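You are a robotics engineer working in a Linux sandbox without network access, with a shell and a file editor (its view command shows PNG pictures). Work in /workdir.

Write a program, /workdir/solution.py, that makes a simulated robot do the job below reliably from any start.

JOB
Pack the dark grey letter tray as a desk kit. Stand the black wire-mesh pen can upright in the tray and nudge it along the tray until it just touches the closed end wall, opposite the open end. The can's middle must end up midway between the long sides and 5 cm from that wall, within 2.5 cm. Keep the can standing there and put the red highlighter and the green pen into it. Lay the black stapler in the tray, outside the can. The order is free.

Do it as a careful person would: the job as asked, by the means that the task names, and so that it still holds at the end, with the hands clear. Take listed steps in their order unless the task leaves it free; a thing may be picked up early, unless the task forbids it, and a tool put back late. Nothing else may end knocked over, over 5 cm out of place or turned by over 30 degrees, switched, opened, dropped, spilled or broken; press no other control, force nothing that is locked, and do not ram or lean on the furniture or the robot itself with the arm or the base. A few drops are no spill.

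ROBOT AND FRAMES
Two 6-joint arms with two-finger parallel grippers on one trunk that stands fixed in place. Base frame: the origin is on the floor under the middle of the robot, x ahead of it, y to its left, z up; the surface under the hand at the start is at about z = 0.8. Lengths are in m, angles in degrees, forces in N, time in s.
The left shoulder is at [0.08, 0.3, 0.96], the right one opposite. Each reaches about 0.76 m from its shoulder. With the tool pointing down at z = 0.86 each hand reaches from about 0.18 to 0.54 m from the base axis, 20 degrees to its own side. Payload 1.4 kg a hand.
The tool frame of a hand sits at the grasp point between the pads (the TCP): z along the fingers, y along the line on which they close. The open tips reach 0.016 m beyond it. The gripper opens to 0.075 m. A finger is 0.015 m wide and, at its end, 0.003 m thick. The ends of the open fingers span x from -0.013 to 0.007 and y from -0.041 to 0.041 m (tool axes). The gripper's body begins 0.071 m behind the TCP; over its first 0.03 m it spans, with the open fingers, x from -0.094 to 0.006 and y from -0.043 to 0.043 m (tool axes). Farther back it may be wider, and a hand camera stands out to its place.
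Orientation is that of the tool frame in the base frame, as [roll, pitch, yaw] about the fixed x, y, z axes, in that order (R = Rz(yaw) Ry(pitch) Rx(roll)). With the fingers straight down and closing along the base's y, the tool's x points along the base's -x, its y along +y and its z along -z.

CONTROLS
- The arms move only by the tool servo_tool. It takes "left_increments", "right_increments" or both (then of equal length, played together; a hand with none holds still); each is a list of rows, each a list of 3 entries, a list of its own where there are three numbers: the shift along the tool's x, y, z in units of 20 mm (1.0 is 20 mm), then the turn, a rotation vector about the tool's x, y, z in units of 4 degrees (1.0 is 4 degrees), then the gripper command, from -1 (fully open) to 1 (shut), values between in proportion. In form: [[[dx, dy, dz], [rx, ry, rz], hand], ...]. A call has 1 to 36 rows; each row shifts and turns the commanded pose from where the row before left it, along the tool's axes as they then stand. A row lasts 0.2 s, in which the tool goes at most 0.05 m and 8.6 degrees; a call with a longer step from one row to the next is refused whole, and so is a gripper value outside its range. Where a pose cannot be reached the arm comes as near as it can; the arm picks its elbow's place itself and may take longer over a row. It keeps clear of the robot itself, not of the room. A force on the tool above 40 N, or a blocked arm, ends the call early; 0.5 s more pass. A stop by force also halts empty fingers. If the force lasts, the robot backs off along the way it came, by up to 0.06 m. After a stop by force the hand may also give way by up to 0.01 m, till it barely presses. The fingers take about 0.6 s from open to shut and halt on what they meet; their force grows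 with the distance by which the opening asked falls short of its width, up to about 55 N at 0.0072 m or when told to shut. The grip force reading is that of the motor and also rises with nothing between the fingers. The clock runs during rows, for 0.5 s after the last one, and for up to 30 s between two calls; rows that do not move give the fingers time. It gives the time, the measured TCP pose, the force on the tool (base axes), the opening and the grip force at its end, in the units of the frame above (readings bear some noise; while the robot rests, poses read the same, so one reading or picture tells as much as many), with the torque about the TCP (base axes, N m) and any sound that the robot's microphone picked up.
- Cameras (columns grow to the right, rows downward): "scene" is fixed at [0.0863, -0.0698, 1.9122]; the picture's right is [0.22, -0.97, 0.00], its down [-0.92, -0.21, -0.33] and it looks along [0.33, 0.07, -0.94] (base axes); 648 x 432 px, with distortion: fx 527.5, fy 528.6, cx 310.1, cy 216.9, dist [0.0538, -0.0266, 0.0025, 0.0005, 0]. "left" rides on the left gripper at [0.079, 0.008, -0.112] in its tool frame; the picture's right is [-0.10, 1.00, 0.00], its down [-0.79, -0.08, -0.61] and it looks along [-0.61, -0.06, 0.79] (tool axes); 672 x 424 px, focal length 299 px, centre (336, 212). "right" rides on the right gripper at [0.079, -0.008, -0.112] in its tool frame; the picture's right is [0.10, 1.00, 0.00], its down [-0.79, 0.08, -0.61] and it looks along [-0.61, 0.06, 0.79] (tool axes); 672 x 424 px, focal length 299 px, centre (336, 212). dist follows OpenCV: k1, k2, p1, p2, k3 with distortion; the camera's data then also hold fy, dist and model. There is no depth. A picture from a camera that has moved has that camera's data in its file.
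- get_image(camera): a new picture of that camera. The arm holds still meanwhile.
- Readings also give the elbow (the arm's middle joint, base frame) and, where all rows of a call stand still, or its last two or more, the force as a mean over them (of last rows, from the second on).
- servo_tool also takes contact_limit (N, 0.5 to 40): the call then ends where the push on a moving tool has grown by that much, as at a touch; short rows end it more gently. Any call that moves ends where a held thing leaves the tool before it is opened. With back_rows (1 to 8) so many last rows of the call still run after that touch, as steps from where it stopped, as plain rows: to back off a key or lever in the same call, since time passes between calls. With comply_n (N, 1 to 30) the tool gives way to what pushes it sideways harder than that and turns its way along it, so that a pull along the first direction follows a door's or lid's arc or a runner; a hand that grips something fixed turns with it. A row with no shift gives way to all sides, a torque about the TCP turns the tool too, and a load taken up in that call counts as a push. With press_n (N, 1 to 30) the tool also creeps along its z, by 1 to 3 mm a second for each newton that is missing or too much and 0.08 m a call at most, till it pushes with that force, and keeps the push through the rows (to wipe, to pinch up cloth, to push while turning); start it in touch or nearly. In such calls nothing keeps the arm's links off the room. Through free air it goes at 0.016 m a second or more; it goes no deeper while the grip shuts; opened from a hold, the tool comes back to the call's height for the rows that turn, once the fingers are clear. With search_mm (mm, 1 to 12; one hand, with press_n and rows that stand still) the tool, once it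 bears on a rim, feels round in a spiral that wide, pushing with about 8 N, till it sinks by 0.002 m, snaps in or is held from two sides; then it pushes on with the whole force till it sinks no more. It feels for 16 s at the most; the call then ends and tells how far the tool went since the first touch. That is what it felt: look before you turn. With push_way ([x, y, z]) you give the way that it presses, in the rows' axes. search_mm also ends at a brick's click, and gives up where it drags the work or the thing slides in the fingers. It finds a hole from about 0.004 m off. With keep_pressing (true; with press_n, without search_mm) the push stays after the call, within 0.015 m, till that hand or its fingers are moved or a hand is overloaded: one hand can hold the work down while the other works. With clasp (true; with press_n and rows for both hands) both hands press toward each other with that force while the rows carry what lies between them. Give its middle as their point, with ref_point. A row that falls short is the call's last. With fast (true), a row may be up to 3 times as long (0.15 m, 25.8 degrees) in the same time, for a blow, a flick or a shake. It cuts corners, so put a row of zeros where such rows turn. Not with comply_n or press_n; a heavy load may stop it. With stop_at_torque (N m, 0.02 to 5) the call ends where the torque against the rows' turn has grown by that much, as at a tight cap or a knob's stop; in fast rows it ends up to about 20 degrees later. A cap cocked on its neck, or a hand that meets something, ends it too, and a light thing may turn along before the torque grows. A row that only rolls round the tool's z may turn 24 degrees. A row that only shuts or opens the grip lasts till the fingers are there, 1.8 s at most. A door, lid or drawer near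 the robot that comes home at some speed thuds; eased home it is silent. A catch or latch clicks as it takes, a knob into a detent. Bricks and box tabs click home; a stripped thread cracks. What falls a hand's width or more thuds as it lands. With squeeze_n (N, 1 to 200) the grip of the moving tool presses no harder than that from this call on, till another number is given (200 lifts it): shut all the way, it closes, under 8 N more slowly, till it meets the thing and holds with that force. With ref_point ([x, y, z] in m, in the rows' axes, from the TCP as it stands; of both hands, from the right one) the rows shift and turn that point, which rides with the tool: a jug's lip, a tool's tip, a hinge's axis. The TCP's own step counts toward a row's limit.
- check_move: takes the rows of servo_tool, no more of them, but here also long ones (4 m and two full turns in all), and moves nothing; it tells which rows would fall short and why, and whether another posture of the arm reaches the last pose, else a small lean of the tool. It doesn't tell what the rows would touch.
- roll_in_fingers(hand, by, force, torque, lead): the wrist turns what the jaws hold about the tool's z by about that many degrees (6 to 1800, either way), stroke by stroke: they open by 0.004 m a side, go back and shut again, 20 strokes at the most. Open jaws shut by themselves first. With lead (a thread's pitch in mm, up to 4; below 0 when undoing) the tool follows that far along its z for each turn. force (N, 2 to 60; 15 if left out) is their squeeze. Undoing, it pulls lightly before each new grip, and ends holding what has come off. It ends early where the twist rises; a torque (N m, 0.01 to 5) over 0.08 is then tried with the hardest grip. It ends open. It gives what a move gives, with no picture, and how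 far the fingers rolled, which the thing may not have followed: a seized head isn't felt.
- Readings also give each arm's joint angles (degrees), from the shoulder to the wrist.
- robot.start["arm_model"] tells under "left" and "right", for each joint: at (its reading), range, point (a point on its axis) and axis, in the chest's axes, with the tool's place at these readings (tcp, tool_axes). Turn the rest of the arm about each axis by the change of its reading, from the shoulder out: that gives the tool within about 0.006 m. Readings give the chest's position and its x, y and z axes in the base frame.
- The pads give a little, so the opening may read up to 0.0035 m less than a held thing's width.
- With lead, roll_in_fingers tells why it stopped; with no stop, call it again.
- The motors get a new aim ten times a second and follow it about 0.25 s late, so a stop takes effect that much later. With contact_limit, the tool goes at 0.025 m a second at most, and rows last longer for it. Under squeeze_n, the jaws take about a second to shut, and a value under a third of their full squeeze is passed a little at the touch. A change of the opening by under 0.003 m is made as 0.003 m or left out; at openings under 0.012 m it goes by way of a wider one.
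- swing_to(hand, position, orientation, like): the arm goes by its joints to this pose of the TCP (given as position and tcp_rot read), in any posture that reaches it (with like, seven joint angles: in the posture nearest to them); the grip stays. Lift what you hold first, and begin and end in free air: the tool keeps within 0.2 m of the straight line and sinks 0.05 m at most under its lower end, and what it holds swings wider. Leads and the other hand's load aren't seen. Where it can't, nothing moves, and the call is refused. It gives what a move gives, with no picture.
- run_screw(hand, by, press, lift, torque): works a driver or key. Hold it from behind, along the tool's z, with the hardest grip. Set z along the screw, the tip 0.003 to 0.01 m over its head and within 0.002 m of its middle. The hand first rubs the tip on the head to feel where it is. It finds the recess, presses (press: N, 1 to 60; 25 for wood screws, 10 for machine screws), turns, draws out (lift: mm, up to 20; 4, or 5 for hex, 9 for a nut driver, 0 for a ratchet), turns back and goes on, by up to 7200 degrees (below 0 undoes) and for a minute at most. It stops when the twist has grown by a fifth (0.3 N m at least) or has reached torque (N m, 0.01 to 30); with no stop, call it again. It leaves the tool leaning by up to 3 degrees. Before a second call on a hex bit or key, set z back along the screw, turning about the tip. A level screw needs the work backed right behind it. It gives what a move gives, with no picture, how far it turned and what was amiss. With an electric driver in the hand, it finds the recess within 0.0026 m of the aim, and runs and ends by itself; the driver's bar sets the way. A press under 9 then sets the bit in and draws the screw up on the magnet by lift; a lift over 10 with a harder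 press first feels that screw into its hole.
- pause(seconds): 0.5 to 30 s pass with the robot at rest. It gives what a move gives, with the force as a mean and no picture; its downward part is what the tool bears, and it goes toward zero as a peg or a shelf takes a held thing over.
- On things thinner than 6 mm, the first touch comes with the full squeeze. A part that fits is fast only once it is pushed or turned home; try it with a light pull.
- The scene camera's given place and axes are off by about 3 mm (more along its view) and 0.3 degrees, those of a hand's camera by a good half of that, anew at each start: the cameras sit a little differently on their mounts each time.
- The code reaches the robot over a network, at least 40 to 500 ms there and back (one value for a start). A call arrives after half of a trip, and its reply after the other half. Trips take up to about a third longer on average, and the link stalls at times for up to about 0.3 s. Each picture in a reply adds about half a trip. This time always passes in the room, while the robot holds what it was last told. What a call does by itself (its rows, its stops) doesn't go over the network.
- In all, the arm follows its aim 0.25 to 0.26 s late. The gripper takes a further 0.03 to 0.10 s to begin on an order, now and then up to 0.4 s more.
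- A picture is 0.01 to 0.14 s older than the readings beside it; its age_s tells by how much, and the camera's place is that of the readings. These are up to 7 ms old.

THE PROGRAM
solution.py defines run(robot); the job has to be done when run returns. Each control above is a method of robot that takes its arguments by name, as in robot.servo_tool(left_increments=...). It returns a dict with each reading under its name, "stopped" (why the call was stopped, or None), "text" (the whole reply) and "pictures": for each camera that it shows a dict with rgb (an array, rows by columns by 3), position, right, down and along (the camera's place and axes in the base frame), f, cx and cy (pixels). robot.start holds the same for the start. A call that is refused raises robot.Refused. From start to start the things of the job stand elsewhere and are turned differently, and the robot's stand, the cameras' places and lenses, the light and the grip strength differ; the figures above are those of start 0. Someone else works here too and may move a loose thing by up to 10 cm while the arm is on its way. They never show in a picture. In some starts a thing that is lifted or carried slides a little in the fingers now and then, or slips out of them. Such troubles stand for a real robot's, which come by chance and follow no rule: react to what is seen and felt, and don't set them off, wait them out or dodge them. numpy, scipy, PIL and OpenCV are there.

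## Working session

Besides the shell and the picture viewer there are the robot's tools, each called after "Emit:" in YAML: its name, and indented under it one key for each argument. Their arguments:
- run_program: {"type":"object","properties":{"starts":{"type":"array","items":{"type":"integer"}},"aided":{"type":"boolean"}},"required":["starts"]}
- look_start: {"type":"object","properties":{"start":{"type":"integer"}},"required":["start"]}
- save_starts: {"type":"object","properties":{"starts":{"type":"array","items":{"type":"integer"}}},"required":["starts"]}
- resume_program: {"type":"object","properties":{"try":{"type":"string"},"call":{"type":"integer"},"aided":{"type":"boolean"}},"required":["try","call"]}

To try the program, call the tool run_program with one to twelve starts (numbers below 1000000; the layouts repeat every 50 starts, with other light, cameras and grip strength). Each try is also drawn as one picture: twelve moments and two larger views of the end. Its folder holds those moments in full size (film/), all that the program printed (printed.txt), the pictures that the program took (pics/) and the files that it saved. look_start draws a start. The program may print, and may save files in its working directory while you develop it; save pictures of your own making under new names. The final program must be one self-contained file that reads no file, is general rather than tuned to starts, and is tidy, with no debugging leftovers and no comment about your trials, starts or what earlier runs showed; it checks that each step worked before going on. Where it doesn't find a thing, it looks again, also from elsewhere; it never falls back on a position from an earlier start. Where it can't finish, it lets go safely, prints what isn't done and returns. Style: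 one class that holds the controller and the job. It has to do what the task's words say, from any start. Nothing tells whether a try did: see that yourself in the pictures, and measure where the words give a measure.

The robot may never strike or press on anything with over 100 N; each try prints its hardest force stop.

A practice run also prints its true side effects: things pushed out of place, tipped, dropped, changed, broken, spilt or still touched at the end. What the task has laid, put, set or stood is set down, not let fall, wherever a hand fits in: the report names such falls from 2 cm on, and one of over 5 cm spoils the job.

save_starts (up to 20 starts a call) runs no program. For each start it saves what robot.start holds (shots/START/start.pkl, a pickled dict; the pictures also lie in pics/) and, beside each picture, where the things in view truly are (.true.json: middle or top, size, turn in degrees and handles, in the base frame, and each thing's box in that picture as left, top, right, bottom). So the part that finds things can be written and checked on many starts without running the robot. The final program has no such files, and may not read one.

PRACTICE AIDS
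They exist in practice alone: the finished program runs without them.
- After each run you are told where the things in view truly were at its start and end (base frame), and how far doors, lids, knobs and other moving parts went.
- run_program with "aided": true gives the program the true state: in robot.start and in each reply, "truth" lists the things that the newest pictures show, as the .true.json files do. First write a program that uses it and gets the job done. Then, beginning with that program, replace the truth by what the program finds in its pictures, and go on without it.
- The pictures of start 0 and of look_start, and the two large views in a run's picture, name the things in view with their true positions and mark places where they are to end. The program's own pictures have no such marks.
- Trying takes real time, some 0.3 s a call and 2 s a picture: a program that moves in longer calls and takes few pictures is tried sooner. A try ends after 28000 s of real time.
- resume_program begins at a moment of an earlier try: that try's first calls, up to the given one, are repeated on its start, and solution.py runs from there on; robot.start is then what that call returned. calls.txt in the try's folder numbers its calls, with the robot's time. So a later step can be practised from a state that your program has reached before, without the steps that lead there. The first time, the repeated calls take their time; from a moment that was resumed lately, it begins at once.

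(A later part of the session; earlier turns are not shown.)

View /workdir/runs/029_start106/film.png

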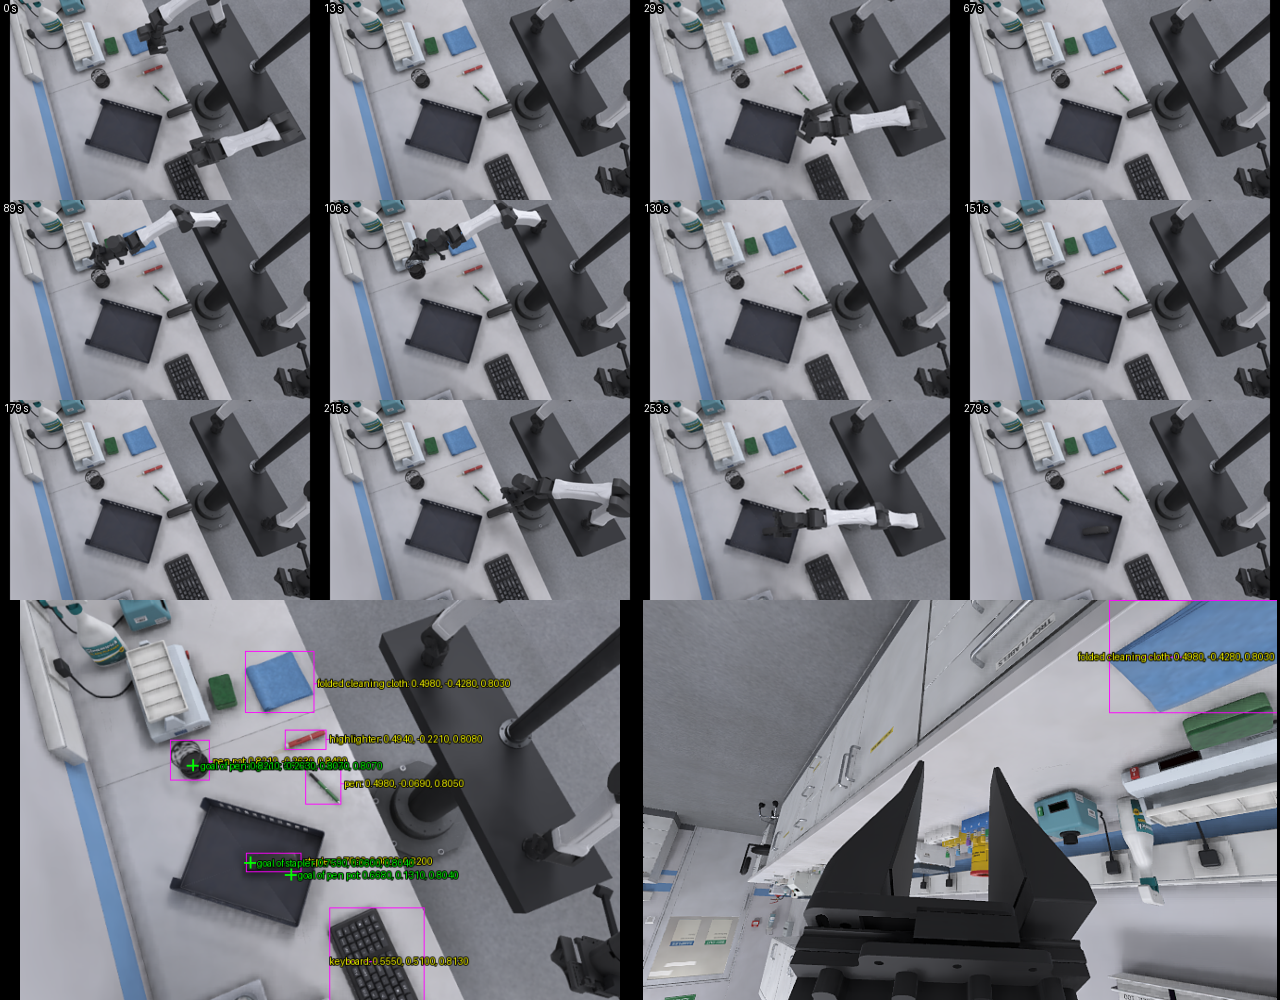

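```bash
cd /workdir && cp -r src src_v9 && wc -l src/* && cat src/a_head.py && cat src/b_motion.py
```

```text
  156 src/a_head.py
  332 src/b_motion.py
  494 src/c_vision.py
  443 src/d_job.py
  154 src/e_tail.py
 1579 total
"""Packs a letter tray as a desk kit: pen can against the closed end, two pens in the can, stapler beside it.

The job runs as a loop: look at the table, do the first step that is still open, look again.
Poses are 4 x 4 matrices in the base frame, lengths are in m and angles in degrees. A thing's frame
lies under its middle, with x along it (for the tray: toward the closed end). An arm's angles are
azimuth, shoulder, elbow, wrist pitch, wrist swing and roll.
"""
import re
from collections import Counter
from types import SimpleNamespace as Record

import cv2
import numpy as np
from numpy.linalg import inv, norm
from scipy.optimize import least_squares
from scipy.spatial.transform import Rotation

TABLE = 0.8
TRAY_FLOOR, TRAY_HEIGHT = 0.004, 0.072
TRAY_OUTSIDE, TRAY_INSIDE = np.array([0.17, 0.125]), np.array([0.164, 0.1175])
TRAY_CORNERS = [[x, y, z] for x in (-0.17, 0.17) for y in (-0.125, 0.125) for z in (0, TRAY_HEIGHT)]
CLOSED_END = [[0.17, y, 0] for y in (-0.07, 0, 0.07)]
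CAN_RADIUS, CAN_BORE, CAN_HEIGHT, CAN_FLOOR = 0.04, 0.036, 0.098, 0.003
CAN_AT_WALL = TRAY_INSIDE[0] - CAN_RADIUS
SIZES = {'highlighter': (0.122, 0.017, 0.017), 'pen': (0.142, 0.01, 0.01), 'stapler': (0.15, 0.038, 0.058)}
PENS = ('highlighter', 'pen')
STEPS = ('can', 'nudge', 'stapler', 'highlighter', 'pen')

FULL_OPENING, FINGERTIP = 0.075, 0.016
SHOULDER_AHEAD, ELBOW_STRAIGHT, WRIST_LENGTH, WRIST_TO_TCP = 0.02, 13.8, 0.0741, (0.0445, 0, 0.166)
LEAST_BEND = 7
HAND_CAMERA = np.array([0.079, 0, -0.112])
LOWEST = np.array([-100, -80, ELBOW_STRAIGHT, -86, -86, -116])
HIGHEST = np.array([100, 110, 165, 86, 86, 116])
OFFSET_SPREAD = np.array([1.2, 1.0, 1.4, 2.4, 2.2, 3.2, 0.004, 0.004])
OFFSET_DRIFT = np.array([0.5, 0.5, 0.6, 0.8, 0.8, 1.0, 0.0005, 0.0005])
SAG = np.array([1.4, 2.5, 9])
WEIGHTS = {'can': 0.55, 'stapler': 1, 'highlighter': 0.1, 'pen': 0.05}
POSTURE_WEIGHTS = np.array([1, 1, 1, 0.6, 0.6, 0.4])
UNFIT = 11
WORKPLACE, NEAR = np.array([0.48, 0, TABLE]), 0.025
RUN_UP, OVERSHOOT, TOUCH = 0.016, 0.005, 0.003
DOWN = np.diag([-1., 1, -1, 1])
LYING = np.array([[0, 0, 1, -CAN_HEIGHT / 2], [0, 1, 0, 0], [-1, 0, 0, CAN_RADIUS], [0, 0, 0, 1]])
DARK, BLACK, RED, GREEN = range(4)

# Per hold: the thing, how it rests and may be spun about its z, the openings to come down and to let go with, the
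# range of the opening around it, the squeeze (N) and the lift. The can is wider than the fingers open, so it is
# taken by its rim or, when it has fallen over, by its upper flank. A pen in a tight spot is taken with less opening.
HOLDS = {key: Record(thing=thing, rest=rest, spins=spins, opening=opening, release=release, span=span,
                     squeeze=squeeze, lift=lift)
         for key, thing, rest, spins, opening, release, span, squeeze, lift in (
             ('can', 'can', np.eye(4), range(0, 360, 12), 0.052, 0.036, (0.001, 0.02), 35, 0.09),
             ('flank', 'can', LYING, range(-32, 33, 8), FULL_OPENING, FULL_OPENING, (0.07, 0.08), 30, 0.06),
             ('stapler', 'stapler', np.eye(4), [0], 0.07, 0.058, (0.029, 0.045), 45, 0.09),
             ('highlighter', 'highlighter', np.eye(4), [0], 0.042, 0.036, (0.009, 0.024), 25, 0.07),
             ('tight highlighter', 'highlighter', np.eye(4), [0], 0.031, 0.036, (0.009, 0.024), 25, 0.09),
             ('pen', 'pen', np.eye(4), [0], 0.036, 0.03, (0.003, 0.017), 25, 0.07),
             ('tight pen', 'pen', np.eye(4), [0], 0.024, 0.03, (0.003, 0.017), 25, 0.09))}

# Per thing: the colour map, its level and the height at which a core of some radius is filled with that level, the
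# steps of a search in place and turn, the scores from which a fit counts where it was expected and elsewhere, and
# the distance from the middle of the workplace beyond which a first fit has to be better than that.
LOOKS = {name: Record(colour=colour, level=level, height=height, core=core, fill=fill, step=step, turn=turn,
                      sure=sure, found=found, leash=leash)
         for name, colour, level, height, core, fill, step, turn, sure, found, leash in (
             ('tray', DARK, 0.55, 0.03, 0.11, 0.3, 0.014, 6, 0.3, 0.35, 0.35),
             ('can', BLACK, 0.6, 0.004, 0.016, 0.9, 0.004, 360, 0.22, 0.3, 0.44),
             ('stapler', BLACK, 0.6, 0.03, 0.008, 0.9, 0.007, 8, 0.26, 0.5, 0.35),
             ('highlighter', RED, 0.65, 0.008, 0, 0.9, 0.004, 8, 0.35, 0.45, 0.4),
             ('pen', GREEN, 0.7, 0.005, 0, 0.9, 0.004, 6, 0.3, 0.45, 0.4))}
FALLEN_CAN = Record(colour=BLACK, level=0.6, height=CAN_RADIUS, core=0.035, fill=0.25, step=0.006, turn=9)


def pose(x=0., y=0., z=0., yaw=0., pitch=0., roll=0.):
    """Poses with R = Rz(yaw) Ry(pitch) Rx(roll); the arguments broadcast."""
    x, y, z, *angles = np.broadcast_arrays(x, y, z, yaw, pitch, roll)
    (ca, cb, cc), (sa, sb, sc) = np.cos(np.radians(angles)), np.sin(np.radians(angles))
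    zero = np.zeros(x.shape)
    return np.stack([ca * cb, ca * sb * sc - sa * cc, ca * sb * cc + sa * sc, x,
                     sa * cb, sa * sb * sc + ca * cc, sa * sb * cc - ca * sc, y,
                     -sb, cb * sc, cb * cc, z, zero, zero, zero, zero + 1], -1).reshape(x.shape + (4, 4))


def apply(poses, points):
    """Points (M x 3) carried by each of the poses."""
    return np.asarray(points) @ np.swapaxes(poses[..., :3, :3], -1, -2) + poses[..., None, :3, 3]


def spot(poses):
    """The position part of poses."""
    return poses[..., :3, 3]


def shift(vectors):
    """Poses that only translate."""
    return pose(*np.moveaxis(np.asarray(vectors, float), -1, 0))


def displaced(frame, changes):
    """A frame shifted by x, y and z and turned about the vertical, for each row of changes."""
    return shift(spot(frame) + changes[..., :3]) @ pose(yaw=changes[..., 3]) @ shift(-spot(frame)) @ frame


def upright(frames):
    return frames[..., 2, 2] > 0.8


def ground(name, frame):
    """The point under a thing's middle, also for a can that has fallen over."""
    return spot(frame @ inv(LYING) if name == 'can' and not upright(frame) else frame)


def bearing(vectors):
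    """The direction of vectors about the vertical."""
    return np.degrees(np.arctan2(vectors[..., 1], vectors[..., 0]))


def grid(*axes):
    """All combinations of the given values, as one flat array per axis."""
    return [axis.ravel() for axis in np.meshgrid(*axes, indexing='ij')]


def lattice(xs, ys, height):
    """Points on a level grid, as an array of rows and columns."""
    return np.stack(np.broadcast_arrays(xs[:, None], ys, height), -1)


def circle(radius, height, count):
    """Points on a level circle."""
    angle = np.arange(count) * 2 * np.pi / count
    return np.c_[radius * np.cos(angle), radius * np.sin(angle), np.full(count, height)]


class DeskKit:
    """The controller of both arms and the job that they do."""

    def __init__(self, robot):
        self.robot = robot
        self.reading = robot.start
        self.random = np.random.default_rng(0)
        self.outlines = self.make_outlines()
        self.things = {}
        self.fits = {}
        self.doubts = []
        self.close_ups = []
        self.steps = list(STEPS)
        self.done = set()
        self.tries = Counter()
        self.front = None
        self.first_places = {}
        self.clutter = np.ones((120, 140))
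        self.can_stands = None
        self.unseen_gap = 0
        self.arms = [self.make_arm('left', 1), self.make_arm('right', -1)]

    # ------------------------------------------------------------------ kinematics

    def make_arm(self, name, side):
        """An arm's measures and running state.

        `offset` is its true angles less its read ones, and `bias` is how far the scene camera's error shifts its
        place among the things. `doubt` is the covariance of both.
        """
        points = np.array(self.robot.start['arm_model'][name]['point'])
        arm = Record(name=name, side=side, root=self.robot.start['chest position'] + points[0] * [1, 1, 0],
                     upper=norm(points[3] - points[2]), fore=norm(points[4] - points[3]),
                     offset=np.zeros(6), bias=np.zeros(3), doubt=np.diag(OFFSET_SPREAD ** 2), sighted=None,
                     slack=np.zeros(6), lag=np.zeros(6), width=FULL_OPENING, load=None, spots=np.zeros((0, 5)),
                     rest=np.array([55. * side, -20, 110, 60, 0, 0]))
        arm.aim = self.read_tool(arm)
        arm.angles = self.measure(arm)
        return arm

    def read_tool(self, arm):
        return pose(*(self.reading[arm.name + '_position'] + arm.bias), *self.reading[arm.name + '_tcp_rot'][::-1])

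    def measure(self, arm):
        """The arm's true angles by the last reading."""
        return self.inverse(arm, self.read_tool(arm)) + arm.offset

    @staticmethod
    def chain(arm, angles):
        """The shoulder, the elbow, the wrist's pitch joint and the wrist's centre."""
        azimuth, shoulder, elbow, pitch = np.radians(np.moveaxis(angles, -1, 0)[:4])
        slopes = [np.pi / 2 + 0 * shoulder, shoulder, shoulder + elbow - np.radians(ELBOW_STRAIGHT),
                  shoulder + elbow + pitch]
        cos, sin = np.cos(azimuth), np.sin(azimuth)
        links = [length * np.stack([np.sin(slope) * cos, np.sin(slope) * sin, np.cos(slope)], -1)
                 for length, slope in zip((SHOULDER_AHEAD, arm.upper, arm.fore, WRIST_LENGTH), slopes)]
        return arm.root + np.cumsum(links, 0)

    def forward(self, arm, angles):
        azimuth, shoulder, elbow, pitch, swing, roll = np.moveaxis(angles, -1, 0)
        wrist = pose(*np.moveaxis(self.chain(arm, angles)[-1], -1, 0), azimuth, shoulder + elbow + pitch - 180, swing)
        return wrist @ DOWN @ pose(yaw=roll) @ pose(*WRIST_TO_TCP)

    @staticmethod
    def solve(arm, tools):
        """The angles for tool poses, and the leeway: degrees left to a joint's end or mm left to full stretch."""
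        axes = tools[..., :3, :3]
        wrist = spot(tools) - axes @ WRIST_TO_TCP - arm.root
        azimuth = np.arctan2(wrist[..., 1], wrist[..., 0])
        cos, sin = np.cos(azimuth), np.sin(azimuth)
        along = axes[..., 2]
        tilt = np.arctan2(along[..., 0] * cos + along[..., 1] * sin, -along[..., 2])
        swing = np.arcsin(np.clip(along[..., 1] * cos - along[..., 0] * sin, -1, 1))
        back = -np.stack([np.cos(tilt) * cos, np.cos(tilt) * sin, np.sin(tilt)], -1)
        roll = np.arctan2(-(back * axes[..., 1]).sum(-1), (back * axes[..., 0]).sum(-1))
        out = norm(wrist[..., :2], axis=-1) - SHOULDER_AHEAD - WRIST_LENGTH * np.sin(tilt)
        up = wrist[..., 2] + WRIST_LENGTH * np.cos(tilt)
        stretch = (out ** 2 + up ** 2 - arm.upper ** 2 - arm.fore ** 2) / (2 * arm.upper * arm.fore)
        bend = np.maximum(np.arccos(np.clip(stretch, -1, 1)), np.radians(LEAST_BEND))
        shoulder = np.arctan2(out, up) - np.arctan2(arm.fore * np.sin(bend), arm.upper + arm.fore * np.cos(bend))
        elbow = bend + np.radians(ELBOW_STRAIGHT)
        angles = np.degrees(np.stack([azimuth, shoulder, elbow, np.pi - tilt - shoulder - elbow, swing, roll], -1))
        room = np.minimum(angles - np.maximum(arm.offset, 0) - LOWEST, HIGHEST + np.minimum(arm.offset, 0) - angles)
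        return angles, np.minimum(room.min(-1), 1000 * (arm.upper + arm.fore - np.hypot(out, up)) - 2.5)

    def inverse(self, arm, tools):
        return self.solve(arm, tools)[0]

    def leeway(self, arm, tools):
        return self.solve(arm, tools)[1]

    @staticmethod
    def within_range(arm, angles):
        return np.clip(angles, LOWEST + arm.offset, HIGHEST + arm.offset)

    # ------------------------------------------------------------------ motion

    def command(self, arm, aims, **options):
        """Plays a row to each of the commanded poses, with the arm's present opening; raises if they are cut short."""
        grip = float(np.clip(1 - 2 * arm.width / FULL_OPENING, -1, 1))
        for first in range(0, len(aims), 36):
            poses = np.array([arm.aim] + aims[first:first + 36])
            steps = inv(poses[:-1]) @ poses[1:]
            turns = np.degrees(Rotation.from_matrix(steps[:, :3, :3]).as_rotvec())
            rows = [[list(step / 0.02), list(turn / 4), grip] for step, turn in zip(spot(steps), turns)]
            self.reading = self.robot.servo_tool(**{arm.name + '_increments': rows}, **options)
            stop, tool = self.reading['stopped'], self.read_tool(arm)
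            beyond = re.search(arm.name + r' hand out of reach\D*(\d+)', self.reading['text'])
            arm.aim = poses[min(int(beyond[1]), len(rows)) if beyond else -1]
            if stop or norm(spot(arm.aim) - spot(tool)) > 0.08:
                arm.aim = tool
                if arm.load and 'left the tool' in str(stop):
                    self.unload(arm)
                raise RuntimeError('the %s arm was stopped: %s' % (arm.name, str(stop or 'it fell behind')[:120]))
            if beyond:
                raise RuntimeError('the %s arm came to the end of its reach' % arm.name)

    @staticmethod
    def rows_between(start, end):
        """The poses of as few equal rows as may lead from one pose to another."""
        step = inv(start) @ end
        turn = Rotation.from_matrix(step[:3, :3]).as_rotvec()
        count = int(max(norm(spot(step)) / 0.048, np.degrees(norm(turn)) / 8.3)) + 1
        shares = np.arange(1, count + 1)[:, None] / count
        parts = shift(shares * spot(step))
        parts[:, :3, :3] = Rotation.from_rotvec(shares * turn).as_matrix()
        return list(start @ parts)

    def sag(self, arm, angles):
        """How far the load bends the joints, each by its lever."""
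        joints = np.vstack([self.chain(arm, angles)[:3], spot(self.forward(arm, angles))])
        reach = norm((joints - arm.root)[:, :2], axis=1)
        return np.r_[0, SAG * (reach[3] - reach[:3]), 0, 0] * (WEIGHTS[arm.load.name] if arm.load else 0)

    def follow(self, arm, path, pace, touching=False):
        """Moves along a path of true angles, leading each joint by its dead band, its sag and how it lagged before."""
        path = np.vstack([arm.angles, self.within_range(arm, path)])
        tools = self.forward(arm, path)
        steps = inv(tools[:-1]) @ tools[1:]
        turns = np.degrees(Rotation.from_matrix(steps[:, :3, :3]).magnitude())
        progress = np.r_[0, np.cumsum(np.maximum(norm(spot(steps), axis=1) / pace, turns / 5) + 1e-9)]
        share = np.linspace(0, 1, int(1.2 * progress[-1]) + 3)[1:]
        eased = (share - 0.1 * np.sin(2 * np.pi * share)) * progress[-1]
        aims = [arm.aim]
        for angles in np.stack([np.interp(eased, progress, joint) for joint in path.T], -1):
            arm.slack = np.clip(arm.slack + (angles - arm.angles) / 0.12, -1, 1)
            kept = np.exp(-norm((angles - arm.angles) * POSTURE_WEIGHTS) / 120)
            arm.lag = kept * (arm.lag + self.sag(arm, arm.angles)) - self.sag(arm, angles)
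            arm.angles = angles
            dead_band = np.array([0.2, np.interp(angles[1], [-20, 60], [0.35, 0.95]), 0.45, 0.4, 0.2, 0.15])
            led = np.clip(angles - arm.offset + arm.lag + dead_band * arm.slack, LOWEST - 1, HIGHEST + 1)
            aims += self.rows_between(aims[-1], self.forward(arm, self.inverse(arm, self.forward(arm, led))))
        self.command(arm, aims[1:])
        if not touching:
            found = self.measure(arm)
            arm.lag, arm.angles = np.clip(arm.lag + arm.angles - found, -4, 4), found

    def slide(self, arm, tools, pace=0.012, touching=False):
        """Moves through tool poses that lie close together, fading out how far the hand is off the first."""
        path = self.inverse(arm, tools)
        self.follow(arm, path + np.outer(np.linspace(1, 0, len(path)), arm.angles - path[0]), pace, touching)

    def travel(self, arm, goal):
        """Goes to the given angles by the clearest of a number of paths: raised, swung early or late, or bowed."""
        span = goal - arm.angles
        share = np.linspace(0, 1, int(np.abs(span * POSTURE_WEIGHTS).max() / 1.5) + 12)
        ends = self.clearance(arm, np.array([arm.angles, goal]))
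        allowed = np.minimum(0.035, np.minimum(ends[0] + 0.15 * share, ends[1] + 0.15 * (1 - share)))
        shapes = np.outer([0, 2, 4, 7, 10, 14, 20], [0, -1, 0, 0.5, 0, 0, 0])
        options = []
        for spread in (0.5, 1, 1, 0.6, 0.4, 0.3, 0):
            bows, delays = shapes[:, :6], shapes[:, 6].clip(-0.9, 0.9)
            warp = np.multiply.outer(np.outer(delays, np.minimum(share, 1 - share)), [-1, 1, 1, 1, 1, 1])
            bow = np.minimum(1, 1.5 * np.sin(np.pi * share))[:, None] * bows[:, None]
            paths = self.within_range(arm, arm.angles + (share[:, None] + warp) * span + bow)
            lack = (allowed - self.clearance(arm, paths.reshape(-1, 6)).reshape(len(shapes), -1)).max(1)
            options += zip(np.maximum(lack, 0) / 0.001 + norm(bows, axis=1) / 5 + np.abs(delays), lack, paths, shapes)
            _, lack, path, shape = min(options, key=lambda option: option[0])
            if lack < 0.004:
                break
            shapes = self.random.normal(shape, spread * np.array([8, 10, 14, 12, 6, 0, 0.7]), (50, 7))
        if lack > 0.02:
            raise RuntimeError('no clear way for the %s arm' % arm.name)
        self.follow(arm, path, 0.02 if arm.load else 0.03)

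    def jaws(self, arm, width, **options):
        """Sets the opening and returns what it reads then."""
        arm.width = width
        self.command(arm, [arm.aim] * 2, **options)
        return self.reading[arm.name + '_opening']

    def ascent(self, arm, tools, way, give, shares):
        """Poses along `way` from the tools; `give` leans and draws in the far end so that it stays in reach."""
        shares = np.reshape(shares, (-1,) + (1,) * (tools.ndim - 2))
        pivot = shift(spot(tools)) @ pose(yaw=bearing(spot(tools) - arm.root))
        lean = pose(x=-0.0015 * give * shares ** 2, pitch=-give * shares ** 2)
        return shift(shares[..., None] * way) @ pivot @ lean @ inv(pivot) @ tools

    def way_out(self, arm, tool, way):
        """The straightest reachable run of poses from the tool pose along `way`."""
        shares = np.linspace(0, 1, 16)
        runs = [self.ascent(arm, tool, np.asarray(way), give, shares) for give in (0, 3, 6, 10, 15, 22, 30)]
        return max(runs, key=lambda run: np.minimum(self.leeway(arm, run), 3).sum())

    def withdraw(self, arm, way):
        self.slide(arm, self.way_out(arm, self.forward(arm, arm.angles), way), 0.015)

    def rise(self, arm):
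        """Lifts the fingers and their load above the things on the table."""
        tool = self.forward(arm, arm.angles)
        lowest = spot(tool)[2] - FINGERTIP
        if arm.load:
            lowest = min(lowest, apply(tool @ inv(arm.load.grasp), self.balls(arm.load.name)[0])[:, 2].min())
        if lowest < TABLE + 0.115:
            self.withdraw(arm, [0, 0, TABLE + 0.14 - lowest])

    def park(self, arm):
        """Folds the arm away to its side."""
        if np.abs(arm.angles - arm.rest).max() > 10:
            self.rise(arm)
            self.travel(arm, arm.rest)

    # ------------------------------------------------------------------ room and clearance

    @staticmethod
    def finger_points(widths, count):
        """Points on the edges and backs of both fingers, in the tool frame, for each opening."""
        depth = FINGERTIP - 0.068 * np.linspace(0, 1, count) ** 1.3
        stations = [-0.052, -0.04, -0.018, FINGERTIP]
        slant = np.interp(depth, stations, [-0.094, -0.065, -0.04, -0.006])
        thick = np.interp(depth, stations, [0.027, 0.027, 0.011, 0.003])
        finger = np.vstack([np.c_[0.006 + across * (slant - 0.006), out * thick, depth]
                            for across, out in ((0, 0), (0, 1), (0.5, 1), (1, 0.7), (1, 0))])
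        finger = finger + np.multiply.outer(widths, [0, 0.5, 0])[..., None, :]
        return np.concatenate([finger, finger * [1, -1, 1]], -2)

    def arm_parts(self, arm, angles):
        """Groups of balls (centres, radius) that cover the arm up to the roots of the fingers."""
        tools, (shoulder, elbow, wrist, centre) = self.forward(arm, angles), self.chain(arm, angles)
        share = np.linspace(0, 1, 5)[:, None]
        body = np.stack(grid([-0.076, -0.044, -0.012], [-0.028, 0, 0.028], [-0.078]), -1)
        return [(apply(tools, body), 0.023),
                (apply(tools, [[-0.0445, 0, -0.11], [-0.0445, 0, -0.14]]), 0.035),
                (apply(tools, [[x, 0.008 * arm.side, -0.118] for x in (0, 0.017, 0.034, 0.051, 0.068)]), 0.009),
                (apply(tools, [[0.085, 0.008 * arm.side, -0.118]]), 0.018)] + [
            (start[..., None, :] + share * (end - start)[..., None, :], 0.045)
            for start, end in ((centre, wrist), (wrist, elbow), (elbow, shoulder))]

    @staticmethod
    def balls(name):
        """Centres and radius of balls that stand for a carried thing."""
        if name == 'can':
            return np.vstack([circle(CAN_RADIUS - 0.004, z, 14) for z in (0.004, 0.05, CAN_HEIGHT - 0.004)]), 0.004
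        length, width, height = SIZES[name]
        x, z = grid(np.linspace(width - length, length - width, 12) / 2, np.unique([width / 2, height - width / 2]))
        return np.c_[x, 0 * x, z], width / 2

    def free_room(self):
        """How far the room reaches left, right and back: over the tray, past where things first lay, up to strays."""
        reaches = [[0.15, 0.15, 0.7]]
        for frames, margin in ((self.first_places, 0.06), (self.things, -0.02)):
            for name, frame in frames.items():
                points = apply(frame, TRAY_CORNERS) if name == 'tray' else spot(frame)[None]
                reaches += list(points[:, [1, 1, 0]] * [1, -1, 1] + margin * (name != 'tray'))
        return np.max(reaches, 0) * [1, -1, 1]

    def obstacles(self):
        """Boxes (name, frame, half size): the things, the robot's stand, and the sides where other gear may stand."""
        boxes = []

        def add(name, frame, low, high):
            boxes.append((name, frame @ shift(np.add(low, high) / 2), np.abs(np.subtract(high, low)) / 2))

        add('stand', np.eye(4), (-0.3, -0.42, 0), (0.14, 0.42, 0.895))
        add('stand', np.eye(4), (-0.1, -0.06, 0), (0.06, 0.06, 2))
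        for name, frame in self.things.items():
            if name in SIZES and not (name in PENS and name in self.done):
                add(name, frame, np.multiply(SIZES[name], [-0.5, -0.5, 0]), np.multiply(SIZES[name], [0.5, 0.5, 1]))
        if 'tray' in self.things:
            tray, (x, y), (inner_x, inner_y) = self.things['tray'], TRAY_OUTSIDE, TRAY_INSIDE
            add('floor', tray, (-x, -y, 0), (x, y, TRAY_FLOOR))
            add('tray', tray, (inner_x, -y, 0), (x, y, TRAY_HEIGHT))
            add('tray', tray, (-x, -y, 0), (-inner_x, y, 0.024))
            for side in (-1, 1):
                add('tray', tray, (-x, side * inner_y, 0), (x, side * y, TRAY_HEIGHT))
                add('tray', tray, (-x, side * (y - 0.035), 0), (-inner_x, side * y, TRAY_HEIGHT))
        left, right, back = self.free_room()
        add('gear', np.eye(4), (0.48, max(left + 0.03, 0.3), 0), (2, 2, 2))
        add('gear', np.eye(4), (0.68, left + 0.02, 0), (2, 2, TABLE + 0.2))
        add('gear', np.eye(4), (0.56, -2, 0), (2, right - 0.04, TABLE + 0.13))
        add('gear', np.eye(4), (back + 0.05, -2, 0), (2, 2, 2))
        return boxes

    def distance(self, points, skip=()):
        """The distance of points from everything on the table and from the table itself."""
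        points = points.astype(np.float32)
        gap = points[..., 2] - (-1 if 'table' in skip else TABLE)
        for name, frame, half in self.obstacles():
            if name not in skip:
                beyond = np.abs(apply(inv(frame).astype(np.float32), points)) - half.astype(np.float32)
                outside = np.maximum(beyond, 0) ** 2
                inside = np.minimum(np.maximum(np.maximum(beyond[..., 0], beyond[..., 1]), beyond[..., 2]), 0)
                gap = np.minimum(gap, np.sqrt(outside[..., 0] + outside[..., 1] + outside[..., 2]) + inside)
        if 'can' in self.things and 'can' not in skip:
            x, y, z = np.moveaxis(apply(inv(self.things['can']), points), -1, 0)
            aside = np.hypot(x, y) - CAN_RADIUS + 0.0015
            aside = np.where(z < CAN_FLOOR, np.maximum(aside, 0), np.abs(aside))
            above = np.maximum(np.abs(z - CAN_HEIGHT / 2) - CAN_HEIGHT / 2, 0)
            gap = np.minimum(gap, np.hypot(aside, above) - 0.0015)
            if self.done & set(PENS) and 'pens' not in skip:
                gap = np.minimum(gap, np.hypot(aside, np.maximum(z - CAN_HEIGHT - 0.025, 0)) - 0.015)
        return gap

    def clearance(self, arm, angles, width=None, load=None, touch=()):
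        """The least gap around the arm and its load. The fingers and the load may meet what `touch` names."""
        load = load or arm.load
        held = (load.name,) if load else ()
        tools = self.forward(arm, angles)
        fingers = apply(tools, self.finger_points(arm.width if width is None else width, 8))
        gap = self.distance(fingers, held + touch).min(-1)
        parts = self.arm_parts(arm, angles)
        centres = np.concatenate([part for part, _ in parts], -2)[..., :-2, :]
        radii = np.concatenate([np.full(part.shape[-2], radius) for part, radius in parts])[:-2]
        other = next(other for other in self.arms if other is not arm)
        around = np.minimum(self.distance(centres, held), np.hypot(
            np.maximum(self.from_clutter(centres), 0), np.maximum(centres[..., 2] - TABLE - 0.03, 0)))
        around = np.minimum(around, norm(centres - self.chain(other, other.angles)[-1], axis=-1) - 0.17)
        around = np.minimum(around, norm(centres - arm.root, axis=-1) - 0.06)
        gap = np.minimum(gap, (around - radii).min(-1))
        if load:
            centres, radius = self.balls(load.name)
            gap = np.minimum(gap, self.distance(apply(tools @ inv(load.grasp), centres), held + touch).min(-1) - radius)
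        return gap

    def rate(self, arm, tools, width, touch, name=None, grasps=None, way=(0, 0, 0.08)):
        """The cost of working at each tool pose (over UNFIT where it can't be done), with `name` held by `grasps`."""
        shape = tools.shape[:-2]
        tools = tools.reshape(-1, 4, 4)
        way = np.broadcast_to(way, shape + (3,)).reshape(-1, 3)
        angles, room = self.solve(arm, tools)
        cost = np.full(len(tools), np.inf)
        for chunk in np.array_split(np.flatnonzero(room > 0), np.count_nonzero(room > 0) // 1000 + 1):
            if not len(chunk):
                continue
            above = np.max([np.minimum(self.leeway(arm, self.ascent(arm, tools[chunk], way[chunk], give, 1.)[0]), 5)
                            - give / 2 for give in (0, 6, 15)], 0)
            load = name and Record(name=name, grasp=np.broadcast_to(grasps, shape + (4, 4)).reshape(-1, 4, 4)[chunk])
            gap = self.clearance(arm, angles[chunk], np.broadcast_to(width, shape).ravel()[chunk], load, touch)
            strain = (np.maximum(1 - room[chunk] / 12, 0) ** 2 + np.maximum(1 - above / 5, 0) ** 2 / 4
                      + (angles[chunk, 4] / 100) ** 2 + (angles[chunk, 5] / 250) ** 2)
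            squeeze = 5 * np.maximum(1 - gap / 0.024, 0) ** 2 + 2000 * np.maximum(0.004 - gap, 0)
            cost[chunk] = np.where(above > -10, strain + squeeze, np.inf)
        return cost.reshape(shape)
```

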